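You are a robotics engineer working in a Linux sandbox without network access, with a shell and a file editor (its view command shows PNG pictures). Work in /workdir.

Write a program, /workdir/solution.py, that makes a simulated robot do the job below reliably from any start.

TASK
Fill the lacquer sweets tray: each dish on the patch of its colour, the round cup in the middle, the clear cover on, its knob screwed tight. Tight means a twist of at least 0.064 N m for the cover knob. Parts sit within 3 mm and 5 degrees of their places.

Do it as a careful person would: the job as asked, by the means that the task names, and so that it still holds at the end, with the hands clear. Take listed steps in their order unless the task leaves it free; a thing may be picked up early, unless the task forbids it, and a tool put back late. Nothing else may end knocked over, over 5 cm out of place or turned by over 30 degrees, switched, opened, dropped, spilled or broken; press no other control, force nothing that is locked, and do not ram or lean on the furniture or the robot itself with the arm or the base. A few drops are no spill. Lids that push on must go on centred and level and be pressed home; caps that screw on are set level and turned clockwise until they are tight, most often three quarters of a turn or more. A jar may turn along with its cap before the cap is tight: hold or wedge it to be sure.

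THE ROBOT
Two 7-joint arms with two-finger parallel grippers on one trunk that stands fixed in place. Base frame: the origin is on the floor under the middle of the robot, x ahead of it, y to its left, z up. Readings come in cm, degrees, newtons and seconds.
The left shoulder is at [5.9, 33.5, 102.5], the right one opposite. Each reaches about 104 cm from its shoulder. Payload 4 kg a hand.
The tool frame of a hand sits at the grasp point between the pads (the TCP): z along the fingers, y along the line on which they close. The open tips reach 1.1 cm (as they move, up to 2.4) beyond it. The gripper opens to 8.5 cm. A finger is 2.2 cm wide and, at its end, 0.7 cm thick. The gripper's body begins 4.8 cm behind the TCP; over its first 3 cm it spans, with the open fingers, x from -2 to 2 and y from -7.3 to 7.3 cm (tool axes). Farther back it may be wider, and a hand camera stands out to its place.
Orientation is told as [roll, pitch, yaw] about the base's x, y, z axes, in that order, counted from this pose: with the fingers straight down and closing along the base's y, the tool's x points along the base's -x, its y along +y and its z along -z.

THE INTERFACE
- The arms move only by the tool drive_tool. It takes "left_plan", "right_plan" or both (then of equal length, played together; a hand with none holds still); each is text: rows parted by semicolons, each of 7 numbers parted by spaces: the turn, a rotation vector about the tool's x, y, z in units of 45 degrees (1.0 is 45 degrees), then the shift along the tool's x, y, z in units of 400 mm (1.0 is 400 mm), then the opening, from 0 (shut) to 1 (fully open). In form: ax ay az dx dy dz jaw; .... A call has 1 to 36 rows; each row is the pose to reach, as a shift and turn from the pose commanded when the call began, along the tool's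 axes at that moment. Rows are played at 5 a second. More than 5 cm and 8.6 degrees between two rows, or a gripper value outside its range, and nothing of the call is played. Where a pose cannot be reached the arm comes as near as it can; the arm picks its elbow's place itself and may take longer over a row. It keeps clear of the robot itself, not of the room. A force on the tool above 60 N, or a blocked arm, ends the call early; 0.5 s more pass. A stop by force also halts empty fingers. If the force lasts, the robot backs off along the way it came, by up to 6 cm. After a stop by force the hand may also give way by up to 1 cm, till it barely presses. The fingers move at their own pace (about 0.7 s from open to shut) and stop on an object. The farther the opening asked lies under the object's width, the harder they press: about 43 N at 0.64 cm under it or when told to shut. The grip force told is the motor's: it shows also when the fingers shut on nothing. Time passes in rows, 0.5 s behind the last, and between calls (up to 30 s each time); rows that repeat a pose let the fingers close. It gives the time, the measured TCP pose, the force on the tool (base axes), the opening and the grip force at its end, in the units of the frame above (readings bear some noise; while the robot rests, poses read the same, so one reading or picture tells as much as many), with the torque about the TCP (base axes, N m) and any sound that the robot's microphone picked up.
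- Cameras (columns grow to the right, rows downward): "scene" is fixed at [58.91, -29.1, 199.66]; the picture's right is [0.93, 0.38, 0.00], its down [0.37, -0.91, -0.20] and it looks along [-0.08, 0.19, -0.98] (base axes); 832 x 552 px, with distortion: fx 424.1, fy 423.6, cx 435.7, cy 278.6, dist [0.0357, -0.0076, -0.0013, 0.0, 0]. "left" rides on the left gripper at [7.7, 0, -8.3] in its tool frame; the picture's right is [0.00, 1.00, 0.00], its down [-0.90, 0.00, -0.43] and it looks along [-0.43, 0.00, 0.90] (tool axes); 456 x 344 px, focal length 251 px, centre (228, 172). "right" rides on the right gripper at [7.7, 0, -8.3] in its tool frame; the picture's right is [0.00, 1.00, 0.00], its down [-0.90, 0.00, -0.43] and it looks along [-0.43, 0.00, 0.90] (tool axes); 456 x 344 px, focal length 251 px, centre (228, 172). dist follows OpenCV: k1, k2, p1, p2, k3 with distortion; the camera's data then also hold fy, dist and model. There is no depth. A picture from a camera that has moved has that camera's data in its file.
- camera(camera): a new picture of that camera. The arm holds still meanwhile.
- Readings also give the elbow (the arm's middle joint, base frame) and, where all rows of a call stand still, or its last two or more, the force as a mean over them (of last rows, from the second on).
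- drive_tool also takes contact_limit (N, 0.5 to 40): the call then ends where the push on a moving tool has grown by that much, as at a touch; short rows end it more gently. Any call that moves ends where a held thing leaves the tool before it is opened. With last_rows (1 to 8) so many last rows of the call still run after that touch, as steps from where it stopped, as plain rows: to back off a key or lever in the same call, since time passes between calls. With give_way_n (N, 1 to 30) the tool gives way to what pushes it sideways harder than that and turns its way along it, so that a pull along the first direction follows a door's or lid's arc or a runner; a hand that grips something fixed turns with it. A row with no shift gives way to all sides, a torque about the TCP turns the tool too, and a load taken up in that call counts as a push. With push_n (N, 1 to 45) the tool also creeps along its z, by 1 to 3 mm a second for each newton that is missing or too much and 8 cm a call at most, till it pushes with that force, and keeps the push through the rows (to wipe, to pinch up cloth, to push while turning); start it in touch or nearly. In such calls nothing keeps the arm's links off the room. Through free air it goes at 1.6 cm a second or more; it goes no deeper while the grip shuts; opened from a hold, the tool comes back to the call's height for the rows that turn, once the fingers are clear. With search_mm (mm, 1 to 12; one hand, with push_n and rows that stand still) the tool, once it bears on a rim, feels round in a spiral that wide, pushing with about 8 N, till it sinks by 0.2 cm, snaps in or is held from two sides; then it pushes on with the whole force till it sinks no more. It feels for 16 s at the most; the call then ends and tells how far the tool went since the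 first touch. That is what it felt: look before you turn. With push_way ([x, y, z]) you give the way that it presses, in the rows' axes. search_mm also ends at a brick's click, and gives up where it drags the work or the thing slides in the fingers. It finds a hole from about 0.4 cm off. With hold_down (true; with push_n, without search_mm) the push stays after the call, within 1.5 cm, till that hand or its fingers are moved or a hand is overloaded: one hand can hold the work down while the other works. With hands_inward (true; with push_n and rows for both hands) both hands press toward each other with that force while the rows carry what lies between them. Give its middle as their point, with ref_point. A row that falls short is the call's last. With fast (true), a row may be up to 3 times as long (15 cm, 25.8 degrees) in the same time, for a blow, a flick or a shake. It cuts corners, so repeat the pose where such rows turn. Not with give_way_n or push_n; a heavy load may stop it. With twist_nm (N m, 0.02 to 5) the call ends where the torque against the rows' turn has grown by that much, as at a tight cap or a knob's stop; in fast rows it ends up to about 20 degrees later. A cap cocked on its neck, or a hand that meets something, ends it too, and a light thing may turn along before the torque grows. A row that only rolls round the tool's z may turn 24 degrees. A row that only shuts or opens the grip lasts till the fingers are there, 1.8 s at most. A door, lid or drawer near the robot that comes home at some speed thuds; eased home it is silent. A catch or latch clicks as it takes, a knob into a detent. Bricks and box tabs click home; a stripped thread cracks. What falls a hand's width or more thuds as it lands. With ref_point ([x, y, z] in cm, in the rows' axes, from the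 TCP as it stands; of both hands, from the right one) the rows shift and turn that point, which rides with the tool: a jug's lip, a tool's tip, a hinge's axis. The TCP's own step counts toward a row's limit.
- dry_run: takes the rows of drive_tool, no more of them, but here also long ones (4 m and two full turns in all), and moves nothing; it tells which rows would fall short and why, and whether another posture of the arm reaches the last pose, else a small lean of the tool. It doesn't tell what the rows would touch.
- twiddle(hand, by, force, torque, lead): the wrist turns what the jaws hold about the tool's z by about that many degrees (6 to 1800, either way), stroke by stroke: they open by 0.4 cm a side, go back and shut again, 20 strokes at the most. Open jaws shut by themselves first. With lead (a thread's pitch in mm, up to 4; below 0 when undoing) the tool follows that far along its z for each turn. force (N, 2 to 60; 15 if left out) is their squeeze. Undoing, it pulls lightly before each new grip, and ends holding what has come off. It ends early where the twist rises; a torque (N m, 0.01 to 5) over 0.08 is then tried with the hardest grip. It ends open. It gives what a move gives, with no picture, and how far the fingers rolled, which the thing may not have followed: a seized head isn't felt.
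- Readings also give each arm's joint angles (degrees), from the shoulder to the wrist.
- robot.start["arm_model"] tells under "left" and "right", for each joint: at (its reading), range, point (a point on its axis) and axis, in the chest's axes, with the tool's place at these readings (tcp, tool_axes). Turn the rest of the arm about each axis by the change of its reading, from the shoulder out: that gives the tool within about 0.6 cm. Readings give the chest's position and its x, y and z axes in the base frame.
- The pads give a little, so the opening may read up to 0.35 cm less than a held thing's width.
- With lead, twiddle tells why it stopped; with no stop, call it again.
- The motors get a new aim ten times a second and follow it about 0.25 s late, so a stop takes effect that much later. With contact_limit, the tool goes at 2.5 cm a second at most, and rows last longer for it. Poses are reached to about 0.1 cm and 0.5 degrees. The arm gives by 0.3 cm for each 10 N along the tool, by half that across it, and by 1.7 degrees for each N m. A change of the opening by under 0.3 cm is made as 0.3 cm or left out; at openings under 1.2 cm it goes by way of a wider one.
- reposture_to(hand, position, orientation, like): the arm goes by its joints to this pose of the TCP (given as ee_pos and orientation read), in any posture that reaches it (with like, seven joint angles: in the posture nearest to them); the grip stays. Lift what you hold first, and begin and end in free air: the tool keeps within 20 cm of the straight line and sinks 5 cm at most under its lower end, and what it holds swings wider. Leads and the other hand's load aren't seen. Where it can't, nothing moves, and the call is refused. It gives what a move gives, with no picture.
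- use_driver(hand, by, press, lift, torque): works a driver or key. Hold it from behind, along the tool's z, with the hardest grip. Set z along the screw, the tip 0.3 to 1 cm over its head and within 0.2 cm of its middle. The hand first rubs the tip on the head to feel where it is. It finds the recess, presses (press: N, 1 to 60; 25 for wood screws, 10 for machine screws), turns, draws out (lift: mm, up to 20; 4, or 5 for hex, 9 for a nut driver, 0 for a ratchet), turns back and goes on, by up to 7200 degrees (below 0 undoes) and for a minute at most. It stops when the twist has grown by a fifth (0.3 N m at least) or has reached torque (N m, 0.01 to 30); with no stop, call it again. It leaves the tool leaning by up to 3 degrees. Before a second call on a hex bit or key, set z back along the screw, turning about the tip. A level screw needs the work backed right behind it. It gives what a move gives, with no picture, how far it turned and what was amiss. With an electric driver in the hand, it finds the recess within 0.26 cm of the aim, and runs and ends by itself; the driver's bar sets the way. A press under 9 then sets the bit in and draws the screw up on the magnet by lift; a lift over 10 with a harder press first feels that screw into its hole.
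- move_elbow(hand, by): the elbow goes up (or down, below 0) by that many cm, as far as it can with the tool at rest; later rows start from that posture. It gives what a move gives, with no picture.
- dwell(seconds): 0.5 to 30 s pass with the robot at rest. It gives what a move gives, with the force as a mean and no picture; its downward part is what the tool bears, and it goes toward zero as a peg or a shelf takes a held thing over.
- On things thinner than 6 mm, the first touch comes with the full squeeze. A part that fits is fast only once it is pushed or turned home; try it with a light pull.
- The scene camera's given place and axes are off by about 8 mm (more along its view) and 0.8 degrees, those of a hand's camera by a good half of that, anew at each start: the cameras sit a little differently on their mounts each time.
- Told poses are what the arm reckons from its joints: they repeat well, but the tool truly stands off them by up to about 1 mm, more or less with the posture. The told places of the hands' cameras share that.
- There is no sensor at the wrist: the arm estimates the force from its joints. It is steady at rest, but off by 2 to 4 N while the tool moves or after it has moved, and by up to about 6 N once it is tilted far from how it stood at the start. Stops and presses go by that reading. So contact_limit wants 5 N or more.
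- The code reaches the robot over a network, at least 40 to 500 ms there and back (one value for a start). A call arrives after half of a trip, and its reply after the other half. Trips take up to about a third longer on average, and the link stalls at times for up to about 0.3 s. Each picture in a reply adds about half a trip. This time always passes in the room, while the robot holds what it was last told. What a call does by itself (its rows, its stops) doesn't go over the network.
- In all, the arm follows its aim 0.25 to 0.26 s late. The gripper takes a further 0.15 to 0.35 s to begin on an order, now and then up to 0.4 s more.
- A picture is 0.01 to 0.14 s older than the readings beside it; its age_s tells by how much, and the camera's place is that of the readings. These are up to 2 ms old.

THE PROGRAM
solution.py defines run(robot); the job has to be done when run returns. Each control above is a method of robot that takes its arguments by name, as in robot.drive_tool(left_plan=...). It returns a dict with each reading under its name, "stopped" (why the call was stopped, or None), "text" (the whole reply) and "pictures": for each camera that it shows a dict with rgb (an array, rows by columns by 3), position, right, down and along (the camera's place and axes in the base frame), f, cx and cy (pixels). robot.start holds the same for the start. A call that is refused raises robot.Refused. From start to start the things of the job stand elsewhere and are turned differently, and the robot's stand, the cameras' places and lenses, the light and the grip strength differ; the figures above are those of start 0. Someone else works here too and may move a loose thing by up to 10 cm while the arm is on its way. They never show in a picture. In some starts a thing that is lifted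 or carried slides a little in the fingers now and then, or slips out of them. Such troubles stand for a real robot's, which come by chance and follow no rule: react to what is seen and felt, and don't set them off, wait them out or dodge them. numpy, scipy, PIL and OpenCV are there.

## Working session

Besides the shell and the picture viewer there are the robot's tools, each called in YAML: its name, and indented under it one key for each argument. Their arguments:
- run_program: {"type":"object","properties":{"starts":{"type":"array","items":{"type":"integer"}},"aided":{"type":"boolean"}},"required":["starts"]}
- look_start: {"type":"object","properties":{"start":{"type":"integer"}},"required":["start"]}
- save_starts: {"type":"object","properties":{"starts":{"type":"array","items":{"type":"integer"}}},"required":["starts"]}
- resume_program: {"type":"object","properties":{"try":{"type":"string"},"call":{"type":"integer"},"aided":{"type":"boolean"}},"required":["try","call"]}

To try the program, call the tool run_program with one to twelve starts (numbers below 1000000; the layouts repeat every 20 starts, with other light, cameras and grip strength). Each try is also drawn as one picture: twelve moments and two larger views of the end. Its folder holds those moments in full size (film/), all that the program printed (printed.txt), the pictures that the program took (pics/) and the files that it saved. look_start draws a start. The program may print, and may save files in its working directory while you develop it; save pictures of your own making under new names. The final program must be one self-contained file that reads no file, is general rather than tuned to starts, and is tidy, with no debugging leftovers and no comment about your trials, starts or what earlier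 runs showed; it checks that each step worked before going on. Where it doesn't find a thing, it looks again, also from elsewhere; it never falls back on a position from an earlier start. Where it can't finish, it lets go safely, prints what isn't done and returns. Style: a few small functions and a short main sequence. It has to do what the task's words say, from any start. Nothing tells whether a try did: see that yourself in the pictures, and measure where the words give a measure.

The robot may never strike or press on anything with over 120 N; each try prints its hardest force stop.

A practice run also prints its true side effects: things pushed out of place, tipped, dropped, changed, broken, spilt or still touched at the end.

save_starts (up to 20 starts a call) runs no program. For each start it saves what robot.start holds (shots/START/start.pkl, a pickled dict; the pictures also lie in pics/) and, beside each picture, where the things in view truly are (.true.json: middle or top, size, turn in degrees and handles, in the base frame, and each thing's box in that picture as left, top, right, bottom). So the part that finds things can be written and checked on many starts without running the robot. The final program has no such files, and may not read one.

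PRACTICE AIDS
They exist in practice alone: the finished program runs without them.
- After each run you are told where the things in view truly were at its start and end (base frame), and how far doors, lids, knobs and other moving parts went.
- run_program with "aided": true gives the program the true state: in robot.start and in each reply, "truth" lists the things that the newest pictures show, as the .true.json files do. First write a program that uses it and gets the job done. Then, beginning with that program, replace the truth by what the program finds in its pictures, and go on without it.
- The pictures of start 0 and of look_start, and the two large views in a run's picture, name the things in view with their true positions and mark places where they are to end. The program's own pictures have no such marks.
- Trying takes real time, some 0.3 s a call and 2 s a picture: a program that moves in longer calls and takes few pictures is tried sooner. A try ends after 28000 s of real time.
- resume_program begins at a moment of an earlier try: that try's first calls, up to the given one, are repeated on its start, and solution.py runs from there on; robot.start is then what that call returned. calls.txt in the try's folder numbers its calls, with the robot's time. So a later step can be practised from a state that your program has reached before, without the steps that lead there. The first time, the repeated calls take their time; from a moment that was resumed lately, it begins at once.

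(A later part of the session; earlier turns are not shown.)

```bash
cd /workdir; ls; ls src runs; cat src/a_geometry.py
```

```text
col.py
ex1.py
ex2.py
ex3.py
ex3b.py
ex4.py
lib0.py
m2.py
m3.py
m4.py
m5.npy
m5b.npy
meas.py
pics
runs
sheet.py
shots
solution.py
src
start0
t1.py
v
runs:
002_start1
003_start5
004_start5
005_start5
006_start5
007_start5
008_start5
009_start5

src:
a_geometry.py
b_vision.py
"""Fill the lacquer sweets tray, put its cover on and screw the knob tight.

Each hand calibrates its camera on the tray. Parts are found by fitting their outlines to the hand
cameras' pictures: before each grip, in the hand, and again after they are set down.
Lengths are in cm and angles in degrees. A pose is a 4x4 matrix; a thing's origin is under its middle.
"""
import itertools
from collections import namedtuple

import cv2
import numpy as np
from numpy.linalg import inv, norm
from scipy import ndimage
from scipy.optimize import least_squares
from scipy.spatial.transform import Rotation

TABLE = 82.0        # height of the table top
FLOOR = 0.8         # the tray's floor, and the ledge that bears the cover, over the table
BOSS = 5.27         # the brass disc that bears the knob, over the cover's foot
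STUD = 6.0          # the tip of the threaded stud, over the cover's foot
MID = 5.83          # from the tray's middle to the middle of a dish
PATCHES = ('red', 'yellow', 'green', 'pink', 'blue', 'purple')      # anticlockwise round the tray
COLOURS = {         # hue, its spread, and chroma, with the table taken as white
    'red': (1, 12, .55), 'yellow': (46, 9, .65), 'green': (127, 28, .30), 'pink': (336, 16, .35),
    'blue': (222, 18, .48), 'purple': (268, 20, .38), 'brass': (36, 12, .30), 'date': (13, 14, .18)}


class Trouble(Exception):
    """A step cannot be done."""


# ---------------------------------------------------------------- poses

DOWN = np.diag([-1., 1, -1, 1])     # the tool's axes with the fingers straight down


def frame(shift=(0, 0, 0), turn=(0, 0, 0)):
    pose = np.eye(4)
    pose[:3, :3] = cv2.Rodrigues(np.radians(np.array(turn, float)))[0]
    pose[:3, 3] = shift
    return pose


def upright(x, y, z, yaw=0.):
    return frame((x, y, z), (0, 0, yaw))


def apply(pose, points):
    return np.asarray(points) @ pose[:3, :3].T + pose[:3, 3]


def yaw_of(pose):
    return np.degrees(np.arctan2(pose[1, 0] - pose[0, 1], pose[0, 0] + pose[1, 1]))


def tilt_of(pose):
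    return np.degrees(np.arccos(np.clip(pose[2, 2], -1, 1)))


def wrap(angle):
    return (angle + 180) % 360 - 180


def unit(vectors):
    return vectors / norm(vectors, axis=-1, keepdims=True)


# ---------------------------------------------------------------- shapes

# Points on an outline, with the colour on their left. An edge shows only while the wall under or
# over it faces the camera by a cosine between low and high.
Edges = namedtuple('Edges', 'at along colour low high')
RIM, FOOT, PAINTED = (-1, .05), (.25, 1), (-1, 1)


def arc(radius, start=0, end=360, count=48):
    angles = np.radians(np.linspace(start, end, count + 1))
    return radius * np.c_[np.cos(angles), np.sin(angles)]


def sector(inner, outer, gap):
    """The four sides of a sixth of a ring, set in by gap from the dividing lines."""
    near, far = (30 - np.degrees(np.arcsin(gap / radius)) for radius in (inner, outer))
    back, front = arc(outer, -far, far, 22), arc(inner, near, -near, 8)
    sides = [back, np.linspace(back[-1], front[0], 17), front, np.linspace(front[-1], back[0], 17)]
    return [side[1:-1] - (MID, 0) for side in sides]


def outline(lines, height, colour, facing, hole=False):
    lines = [line[::-1] if hole else line for line in lines]
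    at = np.vstack([(line[1:] + line[:-1]) / 2 for line in lines])
    along = unit(np.vstack([np.diff(line, axis=0) for line in lines]))
    full = lambda value: np.full(len(at), value)
    return Edges(np.c_[at, full(height)], np.c_[along, full(0)], full(colour), *map(full, facing))


def join(*parts):
    return Edges(*map(np.concatenate, zip(*parts)))


def moved(edges, pose):
    return edges._replace(at=apply(pose, edges.at), along=edges.along @ pose[:3, :3].T)


def only(edges, chosen):
    return Edges(*(column[chosen] for column in edges))


def prism(points, low, high):
    return np.vstack([np.c_[points, np.full(len(points), z)] for z in (low, high)])


class Thing:
    """edges: what is fitted; key: the height of the edges searched for; hull: what it hides;
    width and grip: where the pads hold it, and their tips' height over its foot; seat: its place in the tray."""

    def __init__(self, name, edges, key, hull, width=None, grip=None, seat=None, is_round=True):
        self.name, self.edges, self.key, self.hull = name, edges, key, hull
        self.width, self.grip, self.seat, self.is_round = width, grip, seat, is_round
        self.radius, self.height = norm(edges.at[:, :2], axis=1).max(), hull[:, 2].max()
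        self.pose, self.score, self.placed = None, 0., False


def seat_of(colour):
    return upright(0, 0, FLOOR, 60 * PATCHES.index(colour)) @ upright(MID, 0, 0)


def make_dish(colour):
    outer, inner = sector(3.11, 8.55, .26), sector(3.40, 8.26, .55)
    edges = join(outline(outer, 3., colour, RIM), outline(inner, 3., colour, RIM, hole=True),
                 outline(outer, 0., colour, FOOT))
    return Thing(colour + ' dish', edges, 3., prism(np.vstack(outer) * 1.07, 0, 3.), 5.44, 1.6, seat_of(colour), False)


def make_cup():
    edges = join(outline([arc(2.88)], 4.4, 'white', RIM), outline([arc(2.57)], 4.4, 'date', FOOT),
                 outline([arc(2.57)], 4.4, 'white', (.1, 1), hole=True))
    return Thing('cup', edges, 4.4, prism(arc(2.9), 0, 4.4), 5.8, 3.25, upright(0, 0, FLOOR))


def make_knob():
    edges = join(outline([arc(1.46)], 2.5, 'brass', RIM), outline([arc(1.46)], 1.3, 'brass', (.05, .45)),
                 outline([arc(1.07)], .1, 'brass', (.42, 1)))
    return Thing('knob', edges, 2.5, prism(arc(1.5), .8, 3.1), 2.95, 1.1)


def make_cover():
    outer, inner, disc = [arc(9.42, count=96)], [arc(9.17, count=96)], [arc(1.39)]
    edges = join(outline(outer, .45, 'brass', RIM), outline(outer, 0., 'brass', (.05, 1)),
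                 outline(inner, .1, 'brass', (.05, 1), hole=True), outline(inner, .3, 'brass', RIM, hole=True),
                 outline(disc, BOSS, 'brass', RIM), outline(disc, 4.85, 'brass', (.05, 1)))
    return Thing('cover', edges, .25, prism(arc(1.4), 4.8, STUD), 2.95, BOSS + 1.3, upright(0, 0, FLOOR))


def tray_edges(dishes):
    """The tray's outline, its bare patches, and the rims of the dishes that are in it."""
    parts = [outline([arc(9.68, count=96)], .75, 'black', (-.4, .15)), outline([arc(9.03, count=96)], 1.93, 'black', (-1, -.6)),
             outline([arc(9.68, count=96)], .05, 'black', (.45, 1))]
    for colour, dish in zip(PATCHES, dishes):
        patch = outline(sector(3.96, 7.8, .77), .05, colour, PAINTED)
        parts.append(moved(only(dish.edges, dish.edges.at[:, 2] > 1) if dish.placed else patch, dish.seat))
    return join(*parts)


def make_tray(dishes):
    return Thing('tray', tray_edges(dishes), FLOOR, prism(arc(9.1), 0, 2.), is_round=False)
```

```bash
cd /workdir; cat src/b_vision.py; cat t1.py; cat lib0.py; cat sheet.py
```

```text
# ---------------------------------------------------------------- seeing

CAMERA = frame((7.65, 0, -8.35), (0, -25.5, 0)) @ frame(turn=(0, 0, 90))     # a hand's camera in its tool frame
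FLAT = (9, 9, 0, 0, 0, 90)          # how freely a fit may shift and turn a thing that stands on a known level
LOOSE = (9, 9, 1.5, 15, 15, 90)     # ... and one that may lie anyhow


def tip_length(width):
    """How far the finger tips reach beyond the TCP at this opening."""
    return np.sqrt(5.71 ** 2 - (width / 2 - .49) ** 2) - 3.25


def finger_hulls(width):
    pad = [(1.1, 0, 0), (1.1, .8, 0), (1.1, 1.4, -2), (1.1, 0, -4), (1.1, 1.6, -4)]
    link = [(1.5, 1, -3.6), (1.5, 3, -4.6), (2, 4.5, -7.2), (2, -.5, -7), (1.5, 0, -4)]
    return [np.array([(front * x, side * (width / 2 + y), tip_length(width) + z) for x, y, z in part for front in (-1, 1)])
            for part in (pad, link) for side in (-1, 1)]


def sample(image, spots):
    spots = spots.astype(np.float32)
    return cv2.remap(image, spots[..., 0], spots[..., 1], cv2.INTER_LINEAR)


class View:
    """A picture from a hand's camera, white-balanced on the table."""

    def __init__(self, picture, width, mount):
        rgb = cv2.GaussianBlur(picture['rgb'].astype(np.float32), (0, 0), .6)
        bright = rgb.max(axis=2)
        pale = (rgb.min(axis=2) > .7 * bright) & (bright > .5 * np.percentile(bright, 95))
        self.rgb = rgb / (np.median(rgb[pale], axis=0) if pale.any() else np.float32(160))
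        self.hue, saturation, self.value = cv2.split(cv2.cvtColor(self.rgb, cv2.COLOR_RGB2HSV))
        self.chroma = saturation * self.value
        axes = Rotation.from_matrix(np.array([picture['right'], picture['down'], picture['along']]).T)
        self.told = frame(picture['position'], axes.as_rotvec(degrees=True))
        self.tool = self.told @ inv(CAMERA)
        self.focal, self.centre = picture['f'], np.array([picture['cx'], picture['cy']]) - .5
        self.width, self.layers = width, {}
        self.set_mount(mount)

    def set_mount(self, mount):
        self.eye = self.told @ mount

    def project(self, points):
        local = (points - self.eye[:3, 3]) @ self.eye[:3, :3]
        return local[..., :2] / np.maximum(local[..., 2:], .5) * self.focal + self.centre

    def likeness(self, colour):
        """How strongly each pixel shows a colour: about 1 on it, 0 off it."""
        if colour not in self.layers:
            if colour == 'black':
                layer = np.clip(1.5 - 1.6 * self.value - 2 * self.chroma, 0, 1)
            elif colour == 'white':
                layer = np.clip(self.value - 2 * self.chroma, 0, 1.5) ** 3
            else:
                hue, spread, chroma = COLOURS[colour]
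                strength = self.chroma / chroma
                layer = np.exp(-(wrap(self.hue - hue) / spread) ** 2) * np.clip(np.minimum(strength, 3.2 - 1.2 * strength), 0, 1.2)
            self.layers[colour] = layer.astype(np.float32)
        return self.layers[colour]

    def cover_heights(self, things):
        """For each pixel, the height under which the fingers or these things may hide what is there."""
        heights = np.zeros(self.value.shape, np.float32)
        hulls = sorted((apply(thing.pose, thing.hull) for thing in things), key=lambda hull: hull[:, 2].max())
        tops = [hull[:, 2].max() - .4 for hull in hulls] + [999] * 4
        for hull, top in zip(hulls + [apply(self.tool, hull) for hull in finger_hulls(self.width)], tops):
            cv2.fillConvexPoly(heights, cv2.convexHull(self.project(hull).round().astype(np.int32)), float(top))
        heights[[0, -1]] = heights[:, [0, -1]] = 999
        return cv2.dilate(heights, np.ones((7, 7)))


def shows(edges, view, heights):
    """Which of these edges (in the base frame) face the camera, and which of those are in plain sight."""
    facing = (np.cross(edges.along, (0, 0, 1)) * unit(view.eye[:3, 3] - edges.at)).sum(axis=1)
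    facing = (facing >= edges.low) & (facing <= edges.high)
    column, row = np.clip(view.project(edges.at).round(), 0, np.array(heights.shape[::-1]) - 1).astype(int).T
    return facing, facing & (edges.at[:, 2] > heights[row, column])


def match(edges, view, reach):
    """Search reach pixels across each edge for its step in colour: the spots, their normals, and which were found."""
    spots = view.project(edges.at)
    normals = unit(view.project(edges.at + .01 * edges.along) - spots)[:, ::-1] * (-1, 1)
    steps = np.arange(-int(2 * reach) - 4, int(2 * reach) + 5) / 2
    scan = spots[:, None] + normals[:, None] * steps[:, None]
    rgb, like = sample(view.rgb, scan), np.zeros(scan.shape[:2], np.float32)
    for colour in np.unique(edges.colour):
        like[edges.colour == colour] = sample(view.likeness(colour), scan[edges.colour == colour])
    slope = norm(rgb[:, 5:-1] - rgb[:, 1:-5], axis=2)
    before, here, after = slope[:, :-2], slope[:, 1:-1], slope[:, 2:]
    inside, outside, steps = like[:, 1:-7], like[:, 7:-1], steps[4:-4]
    good = (here >= before) & (here > after) & (here > .04) & (inside > 1.25 * outside + .08)
    merit = good * np.sqrt(here * np.abs(inside - outside)) * np.exp(-(steps / reach) ** 2)
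    best = np.arange(len(spots)), merit.argmax(axis=1)
    between = .25 * (before - after)[best] / np.minimum((before - 2 * here + after)[best], -1e-6)
    return spots + normals * (steps[best[1]] + np.clip(between, -.5, .5))[:, None], normals, good[best]


def fit(view, thing, start, heights, freedom=FLAT, reach=.5):
    """Fit a thing's edges to a view from a pose within reach cm: the pose, and the share of edges that agree."""
    freedom = np.array(freedom, float) * (1, 1, 1, 1, 1, not thing.is_round)
    free, change = np.flatnonzero(freedom), np.zeros(6)
    posed = lambda change: start @ frame(change[:3], change[3:])
    pixels = view.focal / norm(start[:3, 3] - view.eye[:3, 3])
    for radius in np.geomspace(max(reach * pixels, 2.), 2., 7):
        facing, seen = shows(moved(thing.edges, posed(change)), view, heights)
        if seen.sum() < max(15, .25 * facing.sum()):
            return start, 0.
        edges = only(thing.edges, seen)
        spots, normals, found = match(moved(edges, posed(change)), view, radius)
        misses = lambda change: ((view.project(apply(posed(change), edges.at)) - spots) * normals).sum(axis=1)
        slopes = np.array([misses(change + .01 * np.eye(6)[k]) - misses(change) for k in free]).T / .01
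        for _ in range(3):
            weighted = slopes.T * found / (1 + (misses(change) / (.25 * radius)) ** 2)
            stiffness = 2. / freedom[free] ** 2
            change[free] -= np.linalg.solve(weighted @ slopes + np.diag(stiffness), weighted @ misses(change) + stiffness * change[free])
    agree = found & (np.abs(misses(change)) < max(.9, .07 * pixels))
    groups = [agree[edges.colour == colour] for colour in np.unique(edges.colour)]
    shares = [max(group.mean(), .03) for group in groups if len(group) >= 8] or [.03]
    return posed(change), np.exp(np.mean(np.log(shares))) * min(1, seen.sum() / facing.sum() + .4)


def guesses(view, thing, level, count=4, cell=.2):
    """The likeliest poses of a thing standing on a level: its outline matched against the view seen from above."""
    middle = view.eye[:3, 3] + view.eye[:3, 2] * (level - view.eye[2, 3]) / view.eye[2, 2]
    span = np.arange(-1, 1, cell / (view.eye[2, 3] - level)) * (view.eye[2, 3] - level)
    grid = np.stack(np.meshgrid(middle[0] + span, middle[1] + span, [level + thing.key], indexing='ij'), -1)[:, :, 0]
    edges = only(thing.edges, np.abs(thing.edges.at[:, 2] - thing.key) < .3)
    layers = {colour: cv2.GaussianBlur(sample(view.likeness(colour), view.project(grid)), (0, 0), .7) for colour in set(edges.colour)}
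    half, peaks = int(thing.radius / cell) + 3, []
    for yaw in np.arange(0, 360, 360 if thing.is_round else 8):
        turned, response = moved(edges, upright(0, 0, 0, yaw)), 0
        for colour, layer in layers.items():
            part, kernel = only(turned, turned.colour == colour), np.zeros((2 * half + 1,) * 2, np.float32)
            for offset, weight in ((.12, 1), (-.3, -1)):
                spots = (part.at + offset * np.cross((0, 0, 1), part.along))[:, :2] / cell + half
                np.add.at(kernel, tuple(spots.round().astype(int).T), weight)
            response = response + cv2.filter2D(layer, -1, kernel, borderType=cv2.BORDER_CONSTANT)
        tops = np.argwhere((response == cv2.dilate(response, np.ones((9, 9)))) & (response > max(.5 * response.max(), 3)))
        peaks += [(response[i, j], *grid[i, j, :2], yaw) for i, j in tops]
    chosen = []
    for _, x, y, yaw in sorted(peaks, reverse=True)[:200]:
        if all(np.hypot(x - a, y - b) > .8 or abs(wrap(yaw - c)) > 20 for a, b, c in chosen):
            chosen.append((x, y, yaw))
    return [upright(x, y, level, yaw) for x, y, yaw in chosen[:count]]
import pickle,json,sys,time
exec(open('src/a_geometry.py').read()+open('src/b_vision.py').read())
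np.set_printoptions(suppress=True,linewidth=170,precision=2)
dishes=[make_dish(c) for c in PATCHES]; TH=dict(zip([c+' sweets dish' for c in PATCHES],dishes))
TH.update({'lacquer sweets tray':make_tray(dishes),'round sweets cup':make_cup(),'clear tray cover':make_cover(),'cover knob':make_knob()})
def search(v,t,H):
    return max([fit(v,t,g,H) for g in guesses(v,t,TABLE)]+[(None,0)],key=lambda r:r[1])
if __name__=='__main__':
  stat={}
  for s in map(int,sys.argv[1:]):
    st=pickle.load(open(f'shots/{s}/start.pkl','rb'))
    T={t['name']:t for c in ('scene','left','right') for t in json.load(open(f'shots/{s}/pics/000_{c}.true.json'))['things']}
    for c in ('left','right'):
        v=View(st['pictures'][c],8.5,np.eye(4)); H=v.cover_heights([])
        for n,t in TH.items():
            if n not in T: continue
            t0=time.time(); p,sc=search(v,t,H); tp=upright(*T[n]['centre'][:2],TABLE,T[n]['yaw']+90)
            f,se=shows(moved(t.edges,tp),v,H); vis=se.sum()/f.sum()
            ok=p is not None and norm(p[:2,3]-tp[:2,3])<1.5 and (t.is_round or abs(wrap(yaw_of(p)-yaw_of(tp)))<8)
            stat.setdefault(n,[]).append((ok,sc,vis,time.time()-t0))
            if (not ok and (sc>.45 or vis>.9)) or (ok and vis>.9 and sc<.55): print(s,c,n,'ok' if ok else 'WRONG',round(sc,2),'vis',round(vis,2),None if p is None else (p[:2,3],round(yaw_of(p))),tp[:2,3],round(yaw_of(tp)))
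  for n,a in stat.items():
    a=np.array(a); g=a[(a[:,0]==1)&(a[:,2]>.9),1]; b=a[a[:,0]==0,1]
    print(f'{n:22s} right',len(g),'of',(a[:,2]>.9).sum(),np.percentile(g,[0,10,50]) if len(g) else '','wrong',np.percentile(b,[50,90,100]) if len(b) else '','time',a[:,3].mean().round(2))
import pickle, numpy as np
from scipy.spatial.transform import Rotation as Rot
R0 = np.diag([-1., 1, -1])
def rot(rpy): return Rot.from_euler('xyz', rpy, degrees=True).as_matrix() @ R0
class Arm:
    def __init__(s, robot, side):
        s.robot, s.side, s.r, s.jaw = robot, side, robot.start, 1.0
        s.log = []
    def pose(s): return np.array(s.r[s.side+'_ee_pos']), rot(s.r[s.side+'_orientation'])
    def rows(s, p, rpy, jaw=None, step=3.0, ang=8.0, hold=0):
        p0, Ra = s.pose(); jaw = s.jaw if jaw is None else jaw
        rv = Rot.from_matrix(Ra.T @ rot(rpy)).as_rotvec(degrees=True); d = Ra.T @ (np.array(p)-p0)
        n = int(max(1, np.ceil(np.linalg.norm(d)/step), np.ceil(np.linalg.norm(rv)/ang)))
        ks = list(np.arange(1, n+1)/n) + [1]*hold
        return ';'.join(' '.join('%.5f' % v for v in [*(rv*k/45), *(d*k/40), jaw]) for k in ks)
    def go(s, p, rpy, jaw=None, step=3.0, ang=8.0, hold=0, **kw):
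        rows = s.rows(p, rpy, jaw, step, ang, hold)
        if jaw is not None: s.jaw = jaw
        s.r = s.robot.drive_tool(**{s.side+'_plan': rows}, **kw)
        print(s.side, 'go', np.round(p,2), rpy, '->', s.r[s.side+'_ee_pos'], s.r[s.side+'_orientation'], s.r[s.side+'_joint angles'], 'F', s.r[s.side+'_ft_force'], 'w', s.r[s.side+'_width'], s.r['stopped'], list(s.r.get('pictures',{})), 't', s.r['t'])
        return s.r
    def look(s, tag=''):
        r = s.robot.camera(camera=s.side)
        s.log.append((tag, r))
        return r
import sys,glob,cv2,numpy as np
run=sorted(glob.glob(f'runs/{sys.argv[1]}*'))[0]
fs=[f for f in sorted(glob.glob(run+'/pics/*.png'),key=lambda f:int(f.split('/')[-1].split('_')[0])) if 'scene' not in f]
num=lambda f:int(f.split('/')[-1].split('_')[0])
a,b=(int(v) for v in sys.argv[2].split('-')); fs=[f for f in fs if a<=num(f)<=b]
k=float(sys.argv[3]) if len(sys.argv)>3 else 1; n=int(sys.argv[4]) if len(sys.argv)>4 else 4
ims=[]
for f in fs:
    im=cv2.resize(cv2.imread(f),None,fx=k,fy=k,interpolation=cv2.INTER_CUBIC if k>1 else cv2.INTER_AREA); cv2.putText(im,f.split('/')[-1][:-4],(5,18),0,.6,(0,255,255),2); ims.append(im)
while len(ims)%n: ims.append(0*ims[0])
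cv2.imwrite('v/s.png',np.vstack([np.hstack(ims[i:i+n]) for i in range(0,len(ims),n)]))
```

View /workdir/start0/pics/000_scene.png

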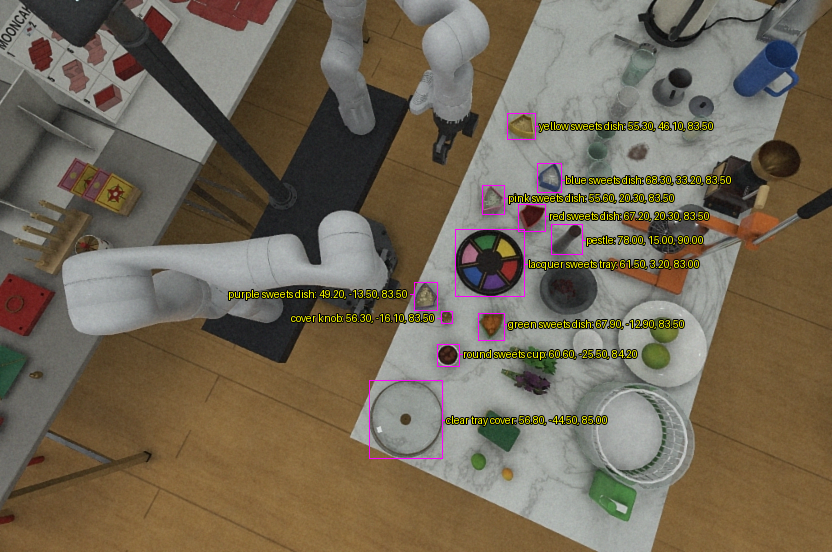

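```bash
cd /workdir; python sheet.py 003 0-30 0.8 5; cat runs/003_start5/printed.txt | head -60; cat ex3.py; cat ex3b.py
```

```text
left go [ 38  38 112] [0, 0, 0] -> [37.96, 38.03, 112.06] [0.0, -0.2, 0.0] [-78.1, 12.0, -82.5, 90.0, 11.9, 88.2, 175.4] F [-0.8, 1.1, -0.2] w 8.53 None [] t 3.1
t: 3.1
left_ee_pos: [37.96, 38.03, 112.06]
left_orientation: [0.0, -0.2, 0.0]
left_ft_force: [-0.8, 1.1, -0.2]
left_wrist_torque: [-0.16, -0.27, 0.15]
left_width: 8.53
left_grasp_force: 0.1
left_joint angles: [-78.1, 12.0, -82.5, 90.0, 11.9, 88.2, 175.4]
left_elbow: [6.6, 41.2, 143.79]
right_ee_pos: [41.43, -20.03, 110.79]
right_orientation: [0.0, 0.0, -0.1]
right_ft_force: [-0.3, 0.1, 0.3]
right_wrist_torque: [0.0, -0.03, 0.06]
right_width: 8.53
right_grasp_force: 0.0
right_joint angles: [-28.4, 19.3, -67.8, 84.0, 17.8, 88.5, 141.2]
right_elbow: [17.3, -40.19, 142.38]
left joints allow a turn about the tool's z of: [50.0, -360.0]
chest position: [0.01, 0.0, 102.48]
chest axes: [[1.0, 0.0, 0.0], [0.0, 1.0, 0.0], [0.0, 0.0, 1.0]]
right go [ 57.9   1.5 104. ] [0, 0, 0] -> [57.83, 1.54, 103.96] [-0.1, 0.0, -0.1] [21.8, 53.4, -49.2, 33.5, 38.4, 102.1, 132.8] F [1.6, -1.9, -0.6] w 8.53 None [] t 6.2
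taken dict_keys(['stopped', 'text', 'taken', 'truth', 'pictures'])
right go [57.9  1.5 92. ] [0, 0, 0] -> [57.93, 1.57, 92.01] [0.0, 0.0, -0.1] [16.1, 57.0, -49.9, 52.8, 40.2, 84.2, 126.1] F [1.5, -1.9, 1.1] w 8.53 None [] t 8.2
right go [57.9  1.5 92. ] [0, 0, -60] -> [57.95, 1.46, 92.08] [0.1, -0.1, -59.8] [19.4, 53.8, -37.7, 53.3, 30.0, 80.9, 71.0] F [-0.4, -1.5, -0.6] w 8.53 None [] t 11.1
right go [ 57.9  -1.5 100. ] [0, 0, -90] -> [57.89, -1.54, 99.96] [0.0, 0.2, -89.9] [19.2, 47.5, -32.6, 48.3, 23.3, 89.0, 47.2] F [0.4, -1.3, -0.1] w 8.53 None [] t 13.1
right go [ 60.9   1.5 100. ] [0, 0, 0] -> [60.94, 1.47, 99.91] [-0.1, 0.2, -0.2] [22.5, 57.8, -45.2, 29.8, 37.4, 99.7, 136.4] F [-0.2, -0.2, -0.9] w 8.53 None [] t 16.7
right go [ 61.7 -16.4  92. ] [0, 0, 0] -> [61.69, -16.34, 92.08] [-0.1, 0.0, 0.3] [-4.9, 51.3, -49.1, 65.6, 37.2, 78.1, 140.4] F [1.4, -0.5, -1.0] w 8.53 None [] t 19.3
right go [ 60.7 -16.4  88. ] [0, 0, 0] -> [60.76, -16.43, 87.98] [-0.1, -0.1, -0.2] [-5.6, 52.6, -47.9, 71.7, 38.5, 71.6, 137.4] F [0.1, -1.1, -0.4] w 8.53 None [] t 21.0
right go [ 58.7 -18.4  88. ] [0, 0, -90] -> [58.7, -18.42, 88.02] [-0.1, 0.3, -90.0] [-0.3, 44.1, -28.7, 78.2, 21.7, 63.1, 58.7] F [2.1, 0.0, 0.9] w 8.53 None [] t 24.6
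right go [ 58.7 -11.4  88. ] [0, 0, -90] -> [58.66, -11.3, 87.88] [-0.1, -0.3, -90.0] [8.4, 46.8, -27.6, 72.5, 21.9, 66.0, 52.5] F [-0.5, -2.0, -0.8] w 8.53 None [] t 26.4
right go [ 52.9 -25.4  89. ] [0, 0, -90] -> [52.92, -25.51, 89.06] [0.0, 0.3, -89.9] [-10.4, 35.2, -30.1, 93.5, 19.9, 56.6, 64.0] F [0.8, -0.2, -0.7] w 8.53 None [] t 28.8
right go [ 52.9 -25.4  88. ] [0, 0, 0] -> [52.89, -25.43, 87.92] [0.0, -0.2, 0.0] [-21.7, 43.5, -52.0, 94.0, 38.1, 61.7, 138.5] F [0.6, -1.2, 1.0] w 8.53 None [] t 32.6
right go [ 46.9 -25.4  88. ] [0, -30, 0] -> [46.91, -25.29, 88.03] [-0.2, -29.9, -0.2] [-18.5, 23.5, -45.0, 134.6, 94.2, 26.3, 72.4] F [1.8, 0.5, 1.8] w 8.53 None [] t 35.1
right go [ 60.4 -25.7  91. ] [0, 0, 0] -> [60.39, -25.69, 90.97] [0.1, -0.1, 0.4] [-20.6, 52.8, -60.7, 74.8, 45.4, 77.3, 141.4] F [-0.8, -2.3, 0.2] w 8.53 None [] t 38.0
right go [ 60.4 -21.7  90. ] [0, 0, -90] -> [60.45, -21.7, 90.1] [-0.1, -0.1, -90.2] [-8.3, 46.6, -39.7, 73.9, 29.6, 69.8, 57.3] F [0.1, -1.6, 1.0] w 8.53 None [] t 41.6
right go [ 55.5 -42.8 100. ] [0, 0, -90] -> [55.48, -42.82, 99.94] [0.1, 0.1, -90.1] [-36.2, 35.5, -44.8, 75.9, 24.6, 78.3, 81.8] F [0.4, 1.3, -1.0] w 8.53 None [] t 44.4
right go [ 55.5 -42.8 100. ] [0, 0, 0] -> [55.5, -42.85, 99.96] [0.0, -0.1, 0.1] [-44.0, 43.7, -66.3, 75.7, 39.5, 84.7, 161.1] F [2.0, -0.8, -0.7] w 8.53 None [] t 48.0
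right go [ 55.5 -42.8  92. ] [0, 0, 0] -> [55.46, -42.72, 92.01] [-0.1, 0.1, 0.0] [-44.0, 48.6, -63.8, 84.0, 44.2, 75.0, 156.5] F [0.7, -1.9, -0.1] w 8.53 None [] t 49.9
right go [ 52.5 -42.8  91. ] [0, -40, 0] -> [52.51, -42.87, 91.02] [0.0, -40.0, 0.2] [-66.5, 34.4, -63.5, 131.5, 119.1, 20.9, 85.0] F [-0.8, -1.5, -0.1] w 8.53 None [] t 53.1
right go [ 41.5 -42.8  92. ] [0, -40, 0] -> [42.43, -42.79, 91.97] [0.1, -40.0, 0.2] [-91.5, 36.5, -86.6, 145.2, 115.4, 26.3, 91.1] F [0.5, -1.5, -0.6] w 8.53 None [] t 55.5
right go [ 50.5 -42.8 105. ] [0, 0, 0] -> [50.55, -42.85, 104.97] [0.2, 0.4, -0.5] [-52.2, 40.7, -78.4, 78.4, 39.4, 91.6, 158.0] F [-0.7, -1.1, -2.0] w 8.53 None [] t 59.3
def short(r):
    print('>>', r['right_ee_pos'], r['right_orientation'][2], 'F',r['right_ft_force'][2], 'T',r['right_wrist_torque'][2], r['right_width'], (r['stopped'] or '')[:60], [l for l in r['text'].split('\n') if 'sound' in l or 'hear' in l or 'crack' in l], [(t['yaw'],t['centre'][2]) for t in r.get('truth',[]) if 'cover' in t['name']])
def run(robot):
    R = Arm(robot, 'right')
    def turn(a,jaw,step,hold=0,dz=0,quiet=0,**kw):
        n=int(np.ceil(abs(a)/step)); R.r=robot.drive_tool(right_plan=';'.join(f'0 0 {min(i+1,n)*a/n/45:.4f} 0 0 {dz*min(i+1,n)/n/40:.5f} {jaw}' for i in range(n+hold)),**kw)
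        if not quiet: short(R.r)
    def jaw(j): R.r=robot.drive_tool(right_plan=f'0 0 0 0 0 0 {j}')
    def centre(z):
        p,Ra=R.pose(); d=Ra.T@(np.array([55.52,-42.87,z])-p)/40
        R.r=robot.drive_tool(right_plan=f'0 0 0 {d[0]:.5f} {d[1]:.5f} {d[2]:.5f} .5')
    z=91.18
    for k in range(4):
        jaw(.5); turn(-300,.5,24,dz=-.4*(k==0),quiet=1); centre(z); jaw(0); turn(300,0,24,dz=.083); z-=.083
    jaw(.5); turn(-300,.5,24,quiet=1); centre(z); jaw(0); turn(210,0,24,dz=.06); z-=.06
    jaw(.5); turn(-210,.5,24,quiet=1); centre(z); jaw(0)
    for k in range(28):
        turn(8,0,4,hold=2,push_n=25)
def short(r):
    print('>>', r['right_ee_pos'], r['right_orientation'][2], 'F',r['right_ft_force'][2], 'T',r['right_wrist_torque'][2], r['right_width'], (r['stopped'] or '')[:60], [l for l in r['text'].split('\n') if 'sound' in l or 'hear' in l or 'crack' in l], [(t['yaw'],t['centre'][2]) for t in r.get('truth',[]) if 'cover' in t['name']])
def run(robot):
    R = Arm(robot, 'right')
    def turn(a,jaw,step,hold=0,dz=0,quiet=0,**kw):
        n=int(np.ceil(abs(a)/step)); R.r=robot.drive_tool(right_plan=';'.join(f'0 0 {min(i+1,n)*a/n/45:.4f} 0 0 {dz*min(i+1,n)/n/40:.5f} {jaw}' for i in range(n+hold)),**kw)
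        if not quiet: short(R.r)
    def jaw(j): R.r=robot.drive_tool(right_plan=f'0 0 0 0 0 0 {j}')
    def centre(z):
        p,Ra=R.pose(); d=Ra.T@(np.array([55.52,-42.87,z])-p)/40
        R.r=robot.drive_tool(right_plan=f'0 0 0 {d[0]:.5f} {d[1]:.5f} {d[2]:.5f} .5')
    z=90.75
    jaw(.5); turn(-210,.5,24,dz=-.8,quiet=1); centre(z); centre(z); jaw(0); turn(180,0,24,dz=.04)
    jaw(.5); turn(-180,.5,24,quiet=1); centre(z); jaw(0)
    for k in range(26):
        turn(6,0,3,hold=2,push_n=25)
```

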